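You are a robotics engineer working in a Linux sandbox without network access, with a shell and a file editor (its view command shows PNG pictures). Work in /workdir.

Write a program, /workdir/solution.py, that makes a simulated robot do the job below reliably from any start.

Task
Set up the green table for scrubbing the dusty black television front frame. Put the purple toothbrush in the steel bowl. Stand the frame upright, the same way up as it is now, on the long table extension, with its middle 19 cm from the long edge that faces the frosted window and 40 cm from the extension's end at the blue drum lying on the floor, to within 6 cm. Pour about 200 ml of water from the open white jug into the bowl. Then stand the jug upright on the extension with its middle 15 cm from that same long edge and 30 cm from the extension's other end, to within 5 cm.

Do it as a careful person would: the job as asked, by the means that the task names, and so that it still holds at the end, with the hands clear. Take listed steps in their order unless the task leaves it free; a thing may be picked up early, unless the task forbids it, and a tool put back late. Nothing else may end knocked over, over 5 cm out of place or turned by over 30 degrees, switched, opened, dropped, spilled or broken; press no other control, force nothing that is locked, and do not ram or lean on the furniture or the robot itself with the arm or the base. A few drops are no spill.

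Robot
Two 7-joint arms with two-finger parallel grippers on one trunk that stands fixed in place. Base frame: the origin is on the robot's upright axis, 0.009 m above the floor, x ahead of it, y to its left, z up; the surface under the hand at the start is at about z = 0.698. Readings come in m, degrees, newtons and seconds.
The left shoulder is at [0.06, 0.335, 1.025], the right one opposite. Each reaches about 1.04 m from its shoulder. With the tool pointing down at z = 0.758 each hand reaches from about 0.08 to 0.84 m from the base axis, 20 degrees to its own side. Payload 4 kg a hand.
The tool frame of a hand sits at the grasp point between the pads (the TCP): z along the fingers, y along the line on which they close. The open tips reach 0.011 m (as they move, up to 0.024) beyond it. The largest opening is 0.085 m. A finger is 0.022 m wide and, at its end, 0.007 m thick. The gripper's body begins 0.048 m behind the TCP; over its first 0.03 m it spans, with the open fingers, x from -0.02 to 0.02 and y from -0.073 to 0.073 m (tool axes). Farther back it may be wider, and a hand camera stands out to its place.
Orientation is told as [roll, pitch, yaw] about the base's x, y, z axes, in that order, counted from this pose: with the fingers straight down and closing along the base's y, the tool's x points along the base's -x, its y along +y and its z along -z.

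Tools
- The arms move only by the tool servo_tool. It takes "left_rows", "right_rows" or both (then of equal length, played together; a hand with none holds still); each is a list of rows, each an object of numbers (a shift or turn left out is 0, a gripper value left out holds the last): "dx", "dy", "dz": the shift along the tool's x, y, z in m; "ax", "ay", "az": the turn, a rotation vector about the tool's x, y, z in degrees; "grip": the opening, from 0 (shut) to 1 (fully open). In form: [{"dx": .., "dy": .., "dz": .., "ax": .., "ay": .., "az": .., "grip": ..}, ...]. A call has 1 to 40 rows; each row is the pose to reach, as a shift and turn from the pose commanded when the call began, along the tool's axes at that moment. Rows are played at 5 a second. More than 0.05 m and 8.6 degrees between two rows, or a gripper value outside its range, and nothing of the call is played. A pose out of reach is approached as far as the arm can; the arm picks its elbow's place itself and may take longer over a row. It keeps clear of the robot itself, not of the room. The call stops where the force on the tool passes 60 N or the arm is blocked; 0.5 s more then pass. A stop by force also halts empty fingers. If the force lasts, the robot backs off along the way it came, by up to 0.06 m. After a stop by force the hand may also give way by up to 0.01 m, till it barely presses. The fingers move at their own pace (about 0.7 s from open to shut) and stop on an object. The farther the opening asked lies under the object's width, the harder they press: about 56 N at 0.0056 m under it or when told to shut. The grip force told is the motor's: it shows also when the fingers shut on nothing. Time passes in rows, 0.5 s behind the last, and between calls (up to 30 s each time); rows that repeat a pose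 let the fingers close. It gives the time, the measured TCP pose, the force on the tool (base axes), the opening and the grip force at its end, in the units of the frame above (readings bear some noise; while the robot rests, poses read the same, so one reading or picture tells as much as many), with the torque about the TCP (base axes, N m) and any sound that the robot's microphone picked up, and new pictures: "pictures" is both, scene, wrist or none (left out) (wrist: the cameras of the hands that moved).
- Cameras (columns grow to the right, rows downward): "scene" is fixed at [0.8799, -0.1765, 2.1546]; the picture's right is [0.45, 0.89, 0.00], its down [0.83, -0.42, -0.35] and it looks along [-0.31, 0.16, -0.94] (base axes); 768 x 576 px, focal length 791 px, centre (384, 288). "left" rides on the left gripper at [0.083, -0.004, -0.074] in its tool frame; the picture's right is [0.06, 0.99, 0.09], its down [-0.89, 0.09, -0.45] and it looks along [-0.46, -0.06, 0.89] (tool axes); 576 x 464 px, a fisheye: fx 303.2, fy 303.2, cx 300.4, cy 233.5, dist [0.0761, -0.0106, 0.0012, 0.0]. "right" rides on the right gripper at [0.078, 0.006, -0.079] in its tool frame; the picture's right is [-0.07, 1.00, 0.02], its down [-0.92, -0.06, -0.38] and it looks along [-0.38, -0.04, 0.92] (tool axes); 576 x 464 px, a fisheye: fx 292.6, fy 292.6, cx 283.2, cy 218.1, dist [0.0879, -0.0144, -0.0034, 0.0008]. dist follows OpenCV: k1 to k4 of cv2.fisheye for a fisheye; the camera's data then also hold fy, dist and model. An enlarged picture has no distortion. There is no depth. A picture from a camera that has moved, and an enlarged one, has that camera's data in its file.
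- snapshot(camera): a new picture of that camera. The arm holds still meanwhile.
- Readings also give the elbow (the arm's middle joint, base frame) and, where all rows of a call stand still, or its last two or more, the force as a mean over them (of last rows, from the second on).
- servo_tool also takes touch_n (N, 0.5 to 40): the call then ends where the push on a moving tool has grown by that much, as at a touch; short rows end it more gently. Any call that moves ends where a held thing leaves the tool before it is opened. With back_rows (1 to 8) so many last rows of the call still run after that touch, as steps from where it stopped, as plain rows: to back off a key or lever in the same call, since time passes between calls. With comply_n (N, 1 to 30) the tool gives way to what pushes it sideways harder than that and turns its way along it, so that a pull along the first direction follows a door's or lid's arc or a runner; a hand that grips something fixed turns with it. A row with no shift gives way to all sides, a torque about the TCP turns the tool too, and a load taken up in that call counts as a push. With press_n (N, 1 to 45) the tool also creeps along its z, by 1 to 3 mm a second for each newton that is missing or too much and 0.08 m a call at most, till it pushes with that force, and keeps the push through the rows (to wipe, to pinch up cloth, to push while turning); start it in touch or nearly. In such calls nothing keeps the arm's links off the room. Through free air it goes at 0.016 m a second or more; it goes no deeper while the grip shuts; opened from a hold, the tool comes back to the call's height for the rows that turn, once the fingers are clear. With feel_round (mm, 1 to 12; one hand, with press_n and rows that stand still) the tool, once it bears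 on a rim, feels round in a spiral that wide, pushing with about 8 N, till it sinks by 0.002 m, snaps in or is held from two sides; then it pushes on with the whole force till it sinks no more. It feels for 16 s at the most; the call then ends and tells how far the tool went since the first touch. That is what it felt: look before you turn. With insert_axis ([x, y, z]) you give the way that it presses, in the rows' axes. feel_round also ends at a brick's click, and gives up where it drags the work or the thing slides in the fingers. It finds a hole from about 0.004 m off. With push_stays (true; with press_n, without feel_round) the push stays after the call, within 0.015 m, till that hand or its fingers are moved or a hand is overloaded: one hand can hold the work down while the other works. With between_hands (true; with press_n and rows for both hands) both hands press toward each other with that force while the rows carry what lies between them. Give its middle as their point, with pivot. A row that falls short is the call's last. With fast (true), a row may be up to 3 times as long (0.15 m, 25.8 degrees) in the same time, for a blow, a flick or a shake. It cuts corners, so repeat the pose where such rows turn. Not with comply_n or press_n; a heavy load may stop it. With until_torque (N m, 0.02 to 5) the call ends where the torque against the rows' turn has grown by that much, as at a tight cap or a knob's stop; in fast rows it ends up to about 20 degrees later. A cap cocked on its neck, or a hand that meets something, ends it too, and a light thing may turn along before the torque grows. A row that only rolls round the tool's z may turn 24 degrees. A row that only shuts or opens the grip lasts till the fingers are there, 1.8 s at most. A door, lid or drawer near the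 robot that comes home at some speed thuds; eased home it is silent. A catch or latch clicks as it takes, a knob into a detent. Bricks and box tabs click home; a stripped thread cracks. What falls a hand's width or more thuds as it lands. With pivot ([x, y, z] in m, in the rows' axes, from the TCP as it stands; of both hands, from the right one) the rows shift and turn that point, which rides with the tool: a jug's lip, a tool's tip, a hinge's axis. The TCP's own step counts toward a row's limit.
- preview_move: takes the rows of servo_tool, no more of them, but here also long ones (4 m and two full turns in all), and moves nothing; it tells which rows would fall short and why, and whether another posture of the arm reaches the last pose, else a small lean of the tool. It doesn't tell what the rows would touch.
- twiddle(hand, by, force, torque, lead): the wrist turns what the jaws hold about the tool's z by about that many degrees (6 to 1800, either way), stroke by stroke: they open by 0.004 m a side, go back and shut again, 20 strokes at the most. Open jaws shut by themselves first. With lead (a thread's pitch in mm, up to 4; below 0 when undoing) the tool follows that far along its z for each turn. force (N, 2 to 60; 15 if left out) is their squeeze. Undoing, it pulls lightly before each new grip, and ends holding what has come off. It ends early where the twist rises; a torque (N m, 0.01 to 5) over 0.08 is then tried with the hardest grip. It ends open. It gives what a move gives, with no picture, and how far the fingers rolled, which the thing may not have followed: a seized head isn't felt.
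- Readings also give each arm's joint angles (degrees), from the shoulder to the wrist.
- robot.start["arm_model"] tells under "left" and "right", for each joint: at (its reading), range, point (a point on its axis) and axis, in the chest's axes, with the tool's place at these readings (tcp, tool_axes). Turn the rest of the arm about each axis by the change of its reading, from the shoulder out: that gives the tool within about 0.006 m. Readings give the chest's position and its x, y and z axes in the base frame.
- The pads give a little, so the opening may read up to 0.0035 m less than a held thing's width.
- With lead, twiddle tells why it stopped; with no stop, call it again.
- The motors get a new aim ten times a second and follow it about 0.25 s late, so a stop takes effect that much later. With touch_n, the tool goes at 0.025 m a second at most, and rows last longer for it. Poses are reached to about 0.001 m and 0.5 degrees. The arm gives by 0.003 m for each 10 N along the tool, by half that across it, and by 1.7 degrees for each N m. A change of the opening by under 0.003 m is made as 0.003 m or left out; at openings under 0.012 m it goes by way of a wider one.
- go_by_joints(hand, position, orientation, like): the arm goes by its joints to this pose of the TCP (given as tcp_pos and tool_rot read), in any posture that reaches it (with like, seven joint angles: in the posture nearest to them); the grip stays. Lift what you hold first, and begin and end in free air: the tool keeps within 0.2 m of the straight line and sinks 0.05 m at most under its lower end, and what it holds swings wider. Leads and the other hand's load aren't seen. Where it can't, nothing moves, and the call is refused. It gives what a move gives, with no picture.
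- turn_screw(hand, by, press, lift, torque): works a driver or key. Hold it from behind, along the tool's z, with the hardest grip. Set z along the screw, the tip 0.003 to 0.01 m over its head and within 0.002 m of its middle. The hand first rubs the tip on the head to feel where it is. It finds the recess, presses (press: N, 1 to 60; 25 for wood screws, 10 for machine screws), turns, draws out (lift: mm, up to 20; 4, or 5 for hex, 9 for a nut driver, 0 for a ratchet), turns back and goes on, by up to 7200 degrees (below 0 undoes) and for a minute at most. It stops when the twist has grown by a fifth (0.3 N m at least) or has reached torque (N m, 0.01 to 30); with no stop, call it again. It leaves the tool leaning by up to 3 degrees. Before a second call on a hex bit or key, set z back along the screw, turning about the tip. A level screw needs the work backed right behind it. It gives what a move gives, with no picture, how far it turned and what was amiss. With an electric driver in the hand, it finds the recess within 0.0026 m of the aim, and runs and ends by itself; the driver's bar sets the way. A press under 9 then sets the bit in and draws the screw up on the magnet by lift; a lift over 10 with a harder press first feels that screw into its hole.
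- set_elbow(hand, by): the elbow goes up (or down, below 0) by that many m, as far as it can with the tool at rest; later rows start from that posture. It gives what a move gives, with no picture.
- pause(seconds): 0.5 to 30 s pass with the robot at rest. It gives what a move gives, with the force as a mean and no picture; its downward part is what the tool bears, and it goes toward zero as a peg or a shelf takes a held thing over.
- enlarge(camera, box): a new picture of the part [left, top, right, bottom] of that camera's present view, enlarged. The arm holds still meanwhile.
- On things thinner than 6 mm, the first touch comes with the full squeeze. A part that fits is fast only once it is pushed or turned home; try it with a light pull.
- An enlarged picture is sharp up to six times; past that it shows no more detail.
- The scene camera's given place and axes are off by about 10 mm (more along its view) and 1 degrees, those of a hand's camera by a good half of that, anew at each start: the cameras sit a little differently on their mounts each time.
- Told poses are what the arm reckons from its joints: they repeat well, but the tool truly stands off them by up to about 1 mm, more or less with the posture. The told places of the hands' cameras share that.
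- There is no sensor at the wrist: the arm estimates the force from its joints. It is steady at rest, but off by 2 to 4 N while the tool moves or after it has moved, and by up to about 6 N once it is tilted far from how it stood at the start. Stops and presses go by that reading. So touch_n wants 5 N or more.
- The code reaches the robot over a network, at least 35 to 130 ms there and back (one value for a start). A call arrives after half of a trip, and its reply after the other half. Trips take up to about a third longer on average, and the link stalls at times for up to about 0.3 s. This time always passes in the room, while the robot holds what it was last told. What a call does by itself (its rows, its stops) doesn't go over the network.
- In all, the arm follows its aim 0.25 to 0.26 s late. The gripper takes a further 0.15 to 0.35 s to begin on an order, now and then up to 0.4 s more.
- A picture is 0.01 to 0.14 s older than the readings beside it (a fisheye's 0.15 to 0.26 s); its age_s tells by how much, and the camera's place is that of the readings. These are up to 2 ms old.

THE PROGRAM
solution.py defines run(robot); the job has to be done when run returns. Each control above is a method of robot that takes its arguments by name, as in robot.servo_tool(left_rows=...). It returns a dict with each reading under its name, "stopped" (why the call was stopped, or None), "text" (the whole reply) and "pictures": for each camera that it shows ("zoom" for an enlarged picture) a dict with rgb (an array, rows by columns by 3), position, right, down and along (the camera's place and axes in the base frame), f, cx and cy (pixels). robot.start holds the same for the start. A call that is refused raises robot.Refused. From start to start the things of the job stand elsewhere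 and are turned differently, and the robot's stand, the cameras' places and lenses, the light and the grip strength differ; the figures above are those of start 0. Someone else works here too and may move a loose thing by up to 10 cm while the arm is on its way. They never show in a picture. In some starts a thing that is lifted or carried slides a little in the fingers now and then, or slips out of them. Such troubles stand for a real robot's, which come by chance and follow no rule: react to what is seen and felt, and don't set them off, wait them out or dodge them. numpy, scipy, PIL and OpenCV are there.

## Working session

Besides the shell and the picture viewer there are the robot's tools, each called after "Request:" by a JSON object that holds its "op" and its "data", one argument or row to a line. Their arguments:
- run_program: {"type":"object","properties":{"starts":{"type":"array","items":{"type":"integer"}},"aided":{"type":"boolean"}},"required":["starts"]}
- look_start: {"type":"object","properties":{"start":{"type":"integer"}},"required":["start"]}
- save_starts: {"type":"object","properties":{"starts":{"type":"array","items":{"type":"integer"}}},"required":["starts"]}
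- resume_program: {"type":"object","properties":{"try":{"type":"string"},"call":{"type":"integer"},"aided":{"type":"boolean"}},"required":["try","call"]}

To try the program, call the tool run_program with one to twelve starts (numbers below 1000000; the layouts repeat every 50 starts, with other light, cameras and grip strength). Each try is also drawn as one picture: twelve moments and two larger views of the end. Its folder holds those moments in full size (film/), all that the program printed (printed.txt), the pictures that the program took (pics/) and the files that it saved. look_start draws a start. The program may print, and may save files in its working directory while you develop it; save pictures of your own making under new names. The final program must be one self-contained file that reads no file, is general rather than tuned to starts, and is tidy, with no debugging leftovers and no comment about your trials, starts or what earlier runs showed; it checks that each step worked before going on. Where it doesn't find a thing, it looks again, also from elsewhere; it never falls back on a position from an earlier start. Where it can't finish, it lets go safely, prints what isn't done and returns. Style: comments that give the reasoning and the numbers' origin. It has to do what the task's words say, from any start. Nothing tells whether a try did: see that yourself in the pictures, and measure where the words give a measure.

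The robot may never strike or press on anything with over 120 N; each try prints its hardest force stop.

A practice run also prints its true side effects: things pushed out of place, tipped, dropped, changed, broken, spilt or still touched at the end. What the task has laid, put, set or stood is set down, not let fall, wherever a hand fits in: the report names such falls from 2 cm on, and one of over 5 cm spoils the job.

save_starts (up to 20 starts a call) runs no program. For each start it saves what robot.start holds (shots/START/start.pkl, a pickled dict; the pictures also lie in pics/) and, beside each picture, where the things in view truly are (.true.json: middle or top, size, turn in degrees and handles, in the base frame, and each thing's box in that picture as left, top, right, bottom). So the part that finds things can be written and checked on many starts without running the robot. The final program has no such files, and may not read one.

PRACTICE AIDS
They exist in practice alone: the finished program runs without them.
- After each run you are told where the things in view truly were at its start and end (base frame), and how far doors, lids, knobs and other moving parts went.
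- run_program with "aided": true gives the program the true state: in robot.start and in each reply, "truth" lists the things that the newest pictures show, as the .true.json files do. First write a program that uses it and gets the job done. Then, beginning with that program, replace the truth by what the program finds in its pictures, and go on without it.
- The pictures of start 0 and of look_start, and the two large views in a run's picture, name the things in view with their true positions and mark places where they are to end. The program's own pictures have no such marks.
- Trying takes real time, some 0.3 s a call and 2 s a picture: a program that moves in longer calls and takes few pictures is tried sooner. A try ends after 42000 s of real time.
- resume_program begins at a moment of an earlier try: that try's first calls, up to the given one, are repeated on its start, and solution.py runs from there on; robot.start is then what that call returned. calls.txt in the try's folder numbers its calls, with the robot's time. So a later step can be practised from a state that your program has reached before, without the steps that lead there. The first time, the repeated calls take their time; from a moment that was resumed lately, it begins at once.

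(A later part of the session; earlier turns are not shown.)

```bash
cd /workdir && ls && wc -l src/*.py dev/*.py && cat src/10_geometry.py src/20_view.py
```

```text
dev
pics
runs
shots
solution.py
src
start0
   89 src/10_geometry.py
  127 src/20_view.py
  134 src/30_table.py
  247 src/40_things.py
  160 dev/base.py
   30 dev/e1.py
   28 dev/e2.py
   34 dev/e3.py
   27 dev/e4.py
   12 dev/e5.py
   21 dev/e6.py
   42 dev/lib.py
   17 dev/mont.py
    6 dev/show.py
   18 dev/summ.py
   24 dev/t1.py
   14 dev/t2.py
   12 dev/t3.py
   15 dev/t4.py
   17 dev/t5.py
   16 dev/t6.py
   12 dev/t7.py
   13 dev/t8.py
 1115 total
import itertools

import cv2
import numpy as np
from scipy.optimize import least_squares, minimize
from scipy.spatial import ConvexHull
from scipy.spatial.transform import Rotation

# --------------------------------------------------------------------------------------
# Geometry. Lengths are metres, angles degrees; a pose is (position, rotation matrix).
# --------------------------------------------------------------------------------------

X, Y, Z = np.eye(3)
FINGERS_DOWN = np.diag([-1.0, 1.0, -1.0])  # the tool's axes when it reads [0, 0, 0]


class Trouble(Exception):
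    """Something is not as the step needs it."""


def unit(v):
    return np.asarray(v, float) / np.linalg.norm(v)


def flat(v):
    """The level part of a vector."""
    return np.asarray(v, float) * [1, 1, 0]


def turn(axis, degrees):
    return Rotation.from_rotvec(unit(axis) * np.radians(degrees)).as_matrix()


def heading(yaw):
    return turn(Z, yaw) @ X


def yaw_of(v):
    return float(np.degrees(np.arctan2(v[1], v[0])))


def wrap(degrees):
    return (degrees + 180) % 360 - 180


def tool_axes(fingers, closing):
    """The tool's rotation from the way its fingers point and the line they close on."""
    z = unit(fingers)
    x = unit(np.cross(closing, z))
    return np.column_stack([x, np.cross(z, x), z])


def shifted(pose, by):
    return pose[0] + by, pose[1]


def backed(pose, by):
    """The pose drawn back along its own fingers."""
    return shifted(pose, -by * pose[1][:, 2])


def compose(a, b):
    return a[0] + a[1] @ b[0], a[1] @ b[1]


def inverse(pose):
    return -pose[1].T @ pose[0], pose[1].T


def between(poses, step, angle):
    """Poses along straight lines through the given ones, without the first."""
    out = []
    for (p0, r0), (p1, r1) in zip(poses, poses[1:]):
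        spin = Rotation.from_matrix(r1 @ r0.T).as_rotvec()
        n = max(1, np.linalg.norm(p1 - p0) / step, np.degrees(np.linalg.norm(spin)) / angle)
        for t in np.linspace(0, 1, int(np.ceil(n)) + 1)[1:]:
            out.append((p0 + t * (p1 - p0), Rotation.from_rotvec(t * spin).as_matrix() @ r0))
    return out


def circle(radius, z, n=48):
    a = np.arange(n) * 2 * np.pi / n
    return np.column_stack([radius * np.cos(a), radius * np.sin(a), np.full(n, z)])


def box(xs, ys, zs):
    return np.array(list(itertools.product(xs, ys, zs)), float)


# --------------------------------------------------------------------------------------
# Pictures
# --------------------------------------------------------------------------------------


class View:
    """A picture together with the place of its camera."""

    def __init__(self, picture, camera, readings):
        self.camera = camera
        self.rgb = np.asarray(picture["rgb"], np.float32)
        self.focal = np.array([picture["f"], picture.get("fy", picture["f"])])
        # The told centre counts from the picture's edge, arrays from the first pixel's middle.
        self.centre = np.array([picture["cx"], picture["cy"]]) - 0.5
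        self.fisheye = picture["dist"] if picture.get("model") == "fisheye" else None
        self.told = (np.array(picture["position"], float),
                     np.column_stack([picture["right"], picture["down"], picture["along"]]))
        self.readings = readings
        self.fields = {}
        self.table_colour = None
        self.carrier = (np.zeros(3), np.eye(3)) if camera == "scene" else tool_pose(readings, camera)
        self.correct(np.zeros(6))
        self.hide_fingers()

    def correct(self, error):
        """Allow for the mount's error: a shift and a turn in the axes of what carries it."""
        carrier = self.carrier[1]
        self.position = self.told[0] + carrier @ error[:3]
        self.axes = Rotation.from_rotvec(carrier @ error[3:]).as_matrix() @ self.told[1]

    def hide_fingers(self):
        """Leave out the hand's own fingers and body (the gripper's told sizes, 3 mm wider)."""
        self.free = np.ones(self.rgb.shape[:2], np.float32)
        if self.camera == "scene":
            return
        half = self.readings[self.camera + "_gripper_width"] / 2
        for side in (-1, 1):
            tip = box((-0.014, 0.014), side * (half + np.array([-0.003, 0.01])),
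                      [tip_reach(2 * half) + 0.003])
            root = box((-0.016, 0.016), side * (half + np.array([-0.003, 0.02])),
                       [tip_reach(2 * half) - 0.04])
            body = box((-0.023, 0.023), (0, side * 0.076), (-0.08, -0.062))
            for part in (np.vstack([tip, root]), np.vstack([root, body])):
                self.hide(part @ self.carrier[1].T + self.carrier[0])

    def hide(self, corners):
        """Leave out the pixels that a convex solid covers."""
        a, b = np.triu_indices(len(corners), 1)
        points = np.vstack([corners, (corners[a] + corners[b]) / 2])
        points = points[(points - self.position) @ self.axes[:, 2] > 0.01]
        if len(points) > 2:
            cv2.fillConvexPoly(self.free, cv2.convexHull(self.pixels(points).astype(np.int32)), 0)

    def _stretch(self, angle):
        return np.polyval([*self.fisheye[::-1], 1], angle * angle)

    def pixels(self, points):
        q = (points - self.position) @ self.axes
        if self.fisheye is None:
            scale = 1 / np.maximum(q[..., 2], 1e-3)
        else:
            off = np.hypot(q[..., 0], q[..., 1]) + 1e-12
            angle = np.minimum(np.arctan2(off, q[..., 2]), 1.5)
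            scale = angle * self._stretch(angle) / off
        return q[..., :2] * scale[..., None] * self.focal + self.centre

    def on_plane(self, pixels, z):
        """Where the pixels' rays meet the level plane at height z."""
        q = (pixels - self.centre) / self.focal
        if self.fisheye is not None:
            off = np.linalg.norm(q, axis=-1) + 1e-12
            angle = off
            for _ in range(10):
                angle = off / self._stretch(angle)
            q = q * (np.tan(angle) / off)[..., None]
        rays = q @ self.axes[:, :2].T + self.axes[:, 2]
        return self.position + rays * ((z - self.position[2]) / rays[..., 2])[..., None]

    def at(self, points, image=None):
        """The picture's (or another image's) values where it shows the points."""
        return sample(self.rgb if image is None else image, self.pixels(points))

    def sees(self, points):
        return self.at(points, self.free) > 0.99


def sample(image, pixels):
    """Interpolated values at pixels of shape (n, 2) or (n, m, 2); zero outside the image."""
    grid = pixels.reshape(len(pixels), -1, 2).astype(np.float32)
    values = cv2.remap(image, grid, None, cv2.INTER_LINEAR)
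    return values.reshape(pixels.shape[:-1] + image.shape[2:])


def blur(image, sigma):
    return cv2.GaussianBlur(np.asarray(image, np.float32), (0, 0), sigma)


def level_grid(xs, ys, z, step):
    """Points of a level plane: rows run along x, columns along y."""
    x, y = np.meshgrid(np.arange(*xs, step), np.arange(*ys, step), indexing="ij")
    return np.stack([x, y, np.full_like(x, z)], -1)


def tints(rgb, table_colour):
    """Lightness, redness and blueness against the table top, as logarithms.

    Taking the table as the reference cancels each camera's brightness and colour cast.
    """
    r, g, b = np.moveaxis(np.log((rgb + 4) / (table_colour + 4)), -1, 0)
    return (r + g + b) / 3, r - g, b - g


def is_table(rgb, table_colour):
    light, red, blue = tints(rgb, table_colour)
    return (light > -0.35) & (np.abs(red) < 0.065) & (np.abs(blue) < 0.08)


def tip_reach(opening):
    """How far the fingertips stand beyond the TCP: they swing from 0.024 shut to 0.011 open."""
    return 0.024 - 0.013 * (opening / 0.085) ** 2


def tool_pose(readings, side):
    spin = Rotation.from_euler("xyz", readings[side + "_tool_rot"], degrees=True).as_matrix()
    return np.array(readings[side + "_tcp_pos"], float), spin @ FINGERS_DOWN
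```

```bash
cd /workdir && cat src/30_table.py src/40_things.py
```

```text
# --------------------------------------------------------------------------------------
# The table: its colour, its height and the extension's edges
# --------------------------------------------------------------------------------------

WORK_X, WORK_Y = (0.1, 1.1), (-0.95, 0.85)  # all that the arms can reach ahead of the trunk


def is_glare(rgb):
    """Where the top mirrors the window, a picture runs into white and has no colour left."""
    return rgb.max(-1) > 250


def table_colours(views, z):
    """Each camera's colour for the table top, which fills most of the room under the hands."""
    grid = level_grid((0.35, 0.55), (-0.5, 0.5), z, 0.005)
    seen = {}
    for view in views:
        rgb = view.at(grid)
        seen.setdefault(view.camera, []).append(rgb[view.sees(grid) & ~is_glare(rgb)])
    return {camera: np.median(np.vstack(rgb), 0) for camera, rgb in seen.items()}


def mottle(view, grid, colour):
    """The top's stains and scratches as if seen from above, and where they can be seen."""
    rgb = view.at(grid)
    good = (is_table(blur(rgb, 2), colour) & view.sees(grid)).astype(np.uint8)
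    good = cv2.erode(cv2.dilate(good, np.ones((3, 3))), np.ones((9, 9))).astype(np.float32)
    light = tints(rgb, colour)[0] * good
    fine = blur(light, 1.2) / (blur(good, 1.2) + 1e-3) - blur(light, 5) / (blur(good, 5) + 1e-3)
    return np.clip(fine, -0.03, 0.03) * good, good


def common_spots(views, z, colours, reach):
    """Pixels at which pairs of views show the same 10 cm patch of the table top."""
    step, half = 0.002, 24
    grid = level_grid(WORK_X, WORK_Y, z, step)
    maps = [mottle(view, grid, colours[view.camera]) for view in views]
    far = half + int(reach / step)
    spots = []
    for i, j in itertools.combinations(range(len(views)), 2):
        both = cv2.blur(maps[i][1] * maps[j][1], (2 * half, 2 * half))
        pairs = []
        for r, c in itertools.product(range(far, grid.shape[0] - far, half),
                                      range(far, grid.shape[1] - far, half)):
            if both[r, c] < 0.75:
                continue
            fit = cv2.matchTemplate(maps[j][0][r - far:r + far, c - far:c + far],
                                    maps[i][0][r - half:r + half, c - half:c + half],
                                    cv2.TM_CCOEFF_NORMED)
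            _, best, _, (dc, dr) = cv2.minMaxLoc(fit)
            if best > 0.55:  # unrelated patches of this size correlate up to about 0.35
                shift = step * np.array([dr + half - far, dc + half - far, 0])
                pairs.append((grid[r, c], grid[r, c] + shift))
        if pairs:
            a, b = np.swapaxes(pairs, 0, 1)
            spots.append((views[i], views[i].pixels(a), views[j], views[j].pixels(b)))
    return spots


def calibrate(views, z, colours):
    """The table's height and the cameras' mount errors that make all views agree on the top."""
    cameras = sorted(colours)
    # The told uncertainty per axis: 10 mm and 1 degree, a good half of it on the hands.
    spread = np.concatenate([np.repeat([0.007, 0.012], 3) * (1 if c == "scene" else 0.55)
                             for c in cameras])

    def apply(x):
        errors = dict(zip(cameras, x[1:].reshape(-1, 6)))
        for view in views:
            view.correct(errors[view.camera])
        return errors

    def misfit(x, spots):
        apply(x)
        gaps = [(a.on_plane(pa, x[0]) - b.on_plane(pb, x[0]))[:, :2].ravel()
                for a, pa, b, pb in spots]
        return np.concatenate([*gaps, 0.001 * x[1:] / spread])

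    x = np.r_[z, np.zeros(len(spread))]
    for reach in (0.07, 0.012):
        spots = common_spots(views, x[0], colours, reach)
        if sum(len(spot[1]) for spot in spots) < 40:
            raise Trouble("the pictures of the table top don't match")
        x = least_squares(misfit, x, args=(spots,), loss="soft_l1", f_scale=0.001, x_scale=0.01).x
        errors = apply(x)
    return x[0], errors


class Extension:
    """The long table extension, measured from its edge at the window and from its two ends.

    The robot stands at the extension's free long edge with the frosted window at its back,
    so the edge that faces the window is the one nearest to the robot.
    """

    def __init__(self, views, z, colours):
        step = 0.004
        grid = level_grid(WORK_X, WORK_Y, z, step)
        seen, green, blue = np.zeros((3, *grid.shape[:2]))
        for view in views:
            rgb, sees = blur(view.at(grid), 0.7), view.sees(grid)
            seen += sees
            green += sees & (is_table(rgb, colours[view.camera]) | is_glare(rgb))
            blue += sees & (rgb[..., 2] > 1.8 * rgb[..., 0] + 20)
        # What stands on the top hides other parts of it in each view; a majority sees past it.
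        top = (green > 0.5 * seen) & (green > 1)
        top = cv2.morphologyEx(top.astype(np.uint8), cv2.MORPH_OPEN, np.ones((11, 11))) > 0

        columns = np.flatnonzero(top.sum(0) * step > 0.2)
        edge = grid[top[:, columns].argmax(0), columns]
        line = least_squares(lambda k: np.polyval(k, edge[:, 1]) - edge[:, 0],
                             [0, np.median(edge[:, 0])], loss="cauchy", f_scale=step).x
        self.along = unit([line[0], 1, 0])
        self.across = np.cross(self.along, Z)
        self.origin = np.array([line[1] - step / 2, 0, z])

        depth, run = (grid - self.origin) @ self.across, (grid - self.origin) @ self.along
        strips = [run[top & (abs(depth - d) < step)] for d in np.arange(0.04, 0.26, 0.02)]
        self.ends = np.median([(strip.min(), strip.max()) for strip in strips], 0)
        drum = [np.sum((blue > 0.5 * seen) & beyond)
                for beyond in (run < self.ends[0], run > self.ends[1])]
        self.drum_end = int(np.argmax(drum))
        # Away from the drum the extension stands out beyond the main table: its width shows.
        self.width = np.percentile(depth[top & (abs(run - self.ends[1 - self.drum_end]) < 0.15)], 99)
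        if not (1.0 < self.ends[1] - self.ends[0] < 1.6 and 0.28 < self.width < 0.46):
            raise Trouble("the table extension's edges aren't found")

    def spot(self, from_edge, from_end, drum_end):
        """The point so far from the window's edge and from the drum's end (or the other one)."""
        end = self.drum_end if drum_end else 1 - self.drum_end
        run = self.ends[end] + (-from_end if end else from_end)
        return self.origin + from_edge * self.across + run * self.along


# --------------------------------------------------------------------------------------
# The things: outline models, and their fit to the edges in the pictures
# --------------------------------------------------------------------------------------


class Shape:
    """Convex parts, and rings that show as lines, about the middle of a thing's foot."""

    def __init__(self, name, parts, rings=(), round_=False):
        self.name, self.parts, self.rings, self.round = name, parts, rings, round_
        self.hulls = [ConvexHull(part) for part in parts]
        self.planes = [np.unique(hull.equations.round(7), axis=0) for hull in self.hulls]
        self.corners = np.vstack(parts)

    def distance(self, points):
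        """How far the points lie outside (a little less than true next to edges)."""
        return np.min([(points @ p[:, :3].T + p[:, 3]).max(-1) for p in self.planes], 0)

    def outline(self, eye, spacing):
        """Points of the lines that are seen from the eye, and the lines' directions."""
        points, tangents = [], []
        for ring in self.rings:
            p, t = along_lines(ring, np.roll(ring, 1, 0), spacing)
            points.append(p)
            tangents.append(t)
        # Steel mirrors the table, so the bowl's side has no outline to rely on.
        for k, hull in enumerate(() if self.round else self.hulls):
            facing = hull.equations @ np.r_[eye, 1] > 0
            face, corner = np.nonzero(facing[:, None] & ~facing[hull.neighbors])
            ends = [hull.points[hull.simplices[face, (corner + i) % 3]] for i in (1, 2)]
            p, t = along_lines(*ends, spacing)
            for planes in self.planes[:k] + self.planes[k + 1:]:
                rate = (eye - p) @ planes[:, :3].T
                cut = (0.0005 - p @ planes[:, :3].T - planes[:, 3]) / (rate + 1e-12)
                seen = np.where(rate < 0, cut, 0).max(1, initial=0) > np.where(rate > 0, cut, 1).min(1)
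                p, t = p[seen], t[seen]
            points.append(p)
            tangents.append(t)
        return np.vstack(points), np.vstack(tangents)


def along_lines(starts, ends, spacing):
    """Evenly spaced points on a set of line segments, and the segments' directions there."""
    lengths = np.linalg.norm(ends - starts, axis=1)
    total = np.cumsum(lengths)
    at = np.arange(spacing / 2, lengths.sum(), spacing)
    i = np.searchsorted(total, at)
    tangents = (ends - starts)[i] / lengths[i, None]
    return ends[i] - tangents * (total[i] - at)[:, None], tangents


def jug_section(z, x_max=0.085, inset=0.0):
    """The jug's level section: 170 by 116 mm with corners of radius 26 mm."""
    corner = circle(0.026 - inset, z, 16) @ turn(Z, 11.25)
    section = corner + np.sign(corner) * [0.059, 0.032, 0]
    section[:, 0] = np.minimum(section[:, 0], x_max)
    return section


def rod(a, b, radius):
    ring = circle(radius, 0, 12) @ tool_axes(np.subtract(b, a), Y).T
    return np.vstack([ring + a, ring + b])


# The proportions are measured in calibrated pictures; each thing's size is fitted anew.
# Jug: x points to the handle, which stands in a notch of the body; the neck is in the middle.
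HANDLE_X, HANDLE_WIDTH, MOUTH_Z, MOUTH_RADIUS = 0.068, 0.023, 0.254, 0.021
JUG = Shape("jug", [
    np.vstack([jug_section(0, inset=0.008), jug_section(0.012), jug_section(0.118),
               jug_section(0.125, inset=0.005)]),
    np.vstack([jug_section(0.11, 0.024), jug_section(0.194, 0.024),
               jug_section(0.206, 0.024, 0.006), circle(0.024, 0.239, 16)]),
    rod((0, 0, 0.235), (0, 0, MOUTH_Z), MOUTH_RADIUS),
    rod((HANDLE_X, 0, 0.12), (HANDLE_X, 0, 0.206), HANDLE_WIDTH / 2),
    rod((0.064, 0, 0.211), (0.02, 0, 0.224), HANDLE_WIDTH / 2),
], rings=[circle(MOUTH_RADIUS, MOUTH_Z, 24)])

# Frame: x runs along its width, y to its face; it stands on a plate that reaches backward.
BAR_Y, BAR_Z = (0.061, 0.082), (0.296, 0.329)
FRAME = Shape("television frame", [
    box((-0.219, 0.219), BAR_Y, BAR_Z),
    box((-0.22, -0.134), (0.055, 0.078), (0.003, 0.32)),
    box((0.134, 0.22), (0.055, 0.078), (0.003, 0.32)),
    box((-0.2, 0.2), (0.045, 0.081), (0.003, 0.075)),
    np.vstack([box((-0.145, 0.145), [-0.082], (0, 0.004)), box((-0.169, 0.169), [0.06], (0, 0.004))]),
])

# Bowl: the inner wall's radius by height, from the flat bottom to the rim's inner edge.
WALL_Z = np.array([0.002, 0.006, 0.012, 0.023, 0.036, 0.06, 0.09])
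WALL_R = np.array([0.043, 0.051, 0.060, 0.070, 0.078, 0.087, 0.094])
RIM_RADIUS, RIM_Z = 0.0995, 0.09
BOWL = Shape("bowl", [np.vstack([circle(0.05, 0, 24), circle(0.082, 0.036, 24),
                                 circle(RIM_RADIUS, RIM_Z, 24)])],
             rings=[circle(WALL_R[-1], RIM_Z), circle(RIM_RADIUS, RIM_Z - 0.001)], round_=True)


class Thing:
    """A shape at a pose and in a size."""

    def __init__(self, shape, pose, scale=1.0):
        self.shape, self.pose, self.scale = shape, pose, scale
        self.foot = pose[0]
        self.yaw = yaw_of(pose[1][:, 0])

    def at(self, pose):
        return Thing(self.shape, pose, self.scale)

    def point(self, own):
        """From the shape's own measures to the base frame."""
        return self.foot + self.scale * np.asarray(own) @ self.pose[1].T

    def own(self, points):
        return (points - self.foot) @ self.pose[1] / self.scale

    def distance(self, points):
        return self.scale * self.shape.distance(self.own(points))

    def outline(self, view, spacing):
        """The outline in own measures, and its direction in the picture as a doubled angle."""
        own, tangents = self.shape.outline(self.own(view.position), spacing)
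        run = view.pixels(self.point(own + 0.001 * tangents)) - view.pixels(self.point(own))
        angle = 2 * np.arctan2(run[:, 0], -run[:, 1])
        return own, np.column_stack([np.cos(angle), np.sin(angle)])


def edge_field(view, sigma):
    """The edges' directions as doubled angles, so that light-dark and dark-light count alike.

    Dividing by the contrast nearby lets the faint edge of white on pale green count nearly
    as much as black on green. Clutter runs in all directions and so sums to nothing.
    """
    sigma = 2 ** (np.round(2 * np.log2(max(sigma, 1))) / 2)
    if sigma not in view.fields:
        light, red, blue = tints(blur(view.rgb, sigma) + 40, np.ones(3))
        layers = np.dstack([light, 2 * red, blue]).astype(np.float32)
        gy, gx = np.gradient(layers * sigma, axis=(0, 1))
        xx, yy, xy = (gx * gx).sum(2), (gy * gy).sum(2), (gx * gy).sum(2)
        strength = np.sqrt(xx + yy) + 1e-9
        nearby = cv2.dilate(strength, np.ones((int(2 * sigma) * 2 + 1,) * 2))
        weight = 1 / (strength * (blur(nearby, sigma) + 0.012))  # 0.012: a step of 3 percent
        view.fields[sigma] = np.dstack([(xx - yy) * weight, 2 * xy * weight]).astype(np.float32)
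    return view.fields[sigma] * view.free[..., None]


def field_for(view, thing, width):
    """The edge field blurred to a width in metres at the thing's distance."""
    middle = thing.point(thing.shape.corners.mean(0))
    return edge_field(view, width * view.focal[0] / np.linalg.norm(middle - view.position))


def scan(thing, views, reach, step, yaws):
    """The best upright poses within a square round the thing's foot, as (score, thing)."""
    offsets = level_grid((-reach, reach + 1e-6), (-reach, reach + 1e-6), 0, step).reshape(-1, 1, 3)
    fields = [field_for(view, thing, 0.4 * step) for view in views]
    found = []
    for yaw in [0] if thing.shape.round else yaws:
        turned = thing.at((thing.foot, turn(Z, yaw)))
        score = 0
        for view, field in zip(views, fields):
            own, directions = turned.outline(view, 0.012)
            score += np.einsum("ijk,jk->i", view.at(turned.point(own) + offsets, field), directions)
        best = np.argmax(score)
        found.append((score[best], turned.at(shifted(turned.pose, offsets[best, 0]))))
    return found


def refine(thing, views, vary, count, widths=(0.004, 0.0015, 0.0007)):
    """Fit by `count` parameters, of which vary(thing, x) makes a changed thing.

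    A parameter's unit is about a metre at the outline. Gives the thing and its match: the
    mean agreement of the outline in view with the edges, 0 for chance and 1 at the most.
    """
    for width in widths:
        lines = [(view, field_for(view, thing, width), *thing.outline(view, 0.004)) for view in views]

        def cost(x):
            moved = vary(thing, x)
            return -sum(np.vdot(view.at(moved.point(own), field), directions)
                        for view, field, own, directions in lines)

        simplex = 1.5 * width * np.vstack([np.zeros(count), np.eye(count)])
        fit = minimize(cost, simplex[0], method="Nelder-Mead",
                       options={"initial_simplex": simplex, "xatol": width / 10, "fatol": 1})
        thing = vary(thing, fit.x)
    shares = [view.sees(thing.point(own)) for view, _, own, _ in lines]
    # Less than half of one outline in view proves nothing.
    return thing, -fit.fun / max(sum(map(np.sum, shares)), len(shares[0]) / 2)


def standing(thing, x):
    """The thing slid over the table, scaled and (unless it is round) turned."""
    yaw = thing.yaw + (0 if thing.shape.round else np.degrees(x[3] / 0.1))
    scale = np.clip(thing.scale + x[2] / 0.2, 0.85, 1.15)
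    return Thing(thing.shape, (thing.foot + [x[0], x[1], 0], turn(Z, yaw)), scale)


def settle(candidates, views):
    """The best of the scanned poses after a close fit."""
    best = [thing for _, thing in sorted(candidates, key=lambda c: -c[0])[:4]]
    fits = [refine(thing, views, standing, 3 if thing.shape.round else 4) for thing in best]
    return max(fits, key=lambda fit: fit[1])


def find_anywhere(shape, views, z, scale):
    """Search all of the table that the arms reach, in tiles that share one outline."""
    tiles = level_grid((0.35, 0.9), (-0.6, 0.61), z, 0.24).reshape(-1, 3)
    found = [c for foot in tiles for c in
             scan(Thing(shape, (foot, np.eye(3)), scale), views, 0.12, 0.02, range(0, 360, 15))]
    return find_near(max(found, key=lambda c: c[0])[1], views)


def find_near(thing, views):
    """Search round the last known place, a little farther than someone may have moved it."""
    return settle(scan(thing, views, 0.12, 0.008, thing.yaw + np.arange(0, 360, 7.5)), views)


class Brush:
    """The toothbrush lying on the table, found by its purple."""

    def __init__(self, view, z):
        grid = level_grid(WORK_X, WORK_Y, z + 0.005, 0.0015)  # through its handle's middle
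        light, red, blue = tints(view.at(grid), view.table_colour)
        mask = cv2.morphologyEx(is_purple(red, blue).astype(np.uint8), cv2.MORPH_CLOSE, np.ones((3, 3)))
        hidden = cv2.dilate((~view.sees(grid)).astype(np.uint8), np.ones((5, 5))) > 0
        _, labels, stats, _ = cv2.connectedComponentsWithStats(mask)
        for label in 1 + np.argsort(-stats[1:, cv2.CC_STAT_AREA])[:8]:
            blob = labels == label
            points = grid[blob]
            way = np.linalg.svd(points - points.mean(0), full_matrices=False)[2][0]
            run = (points - points.mean(0)) @ way
            slim = np.std(points @ np.cross(way, Z)) < 0.007
            if slim and 0.15 < np.ptp(run) < 0.22 and not hidden[blob].any():
                break
        else:
            raise Trouble("the toothbrush isn't seen")
        self.length = np.ptp(run)
        self.middle = flat(points.mean(0) + way * (run.max() + run.min()) / 2) + z * Z
        # The bristles make the head the darker end.
        shade = [light[blob][abs(run - end) < 0.025].mean() for end in (run.min(), run.max())]
        self.to_head = way if shade[1] < shade[0] else -way


def is_purple(red, blue):
    """Red and blue both well over green and about alike; the rags are far redder."""
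    return (red > 0.16) & (blue > 0.2) & (blue > 0.75 * red) & (blue < 2.2 * red)
```

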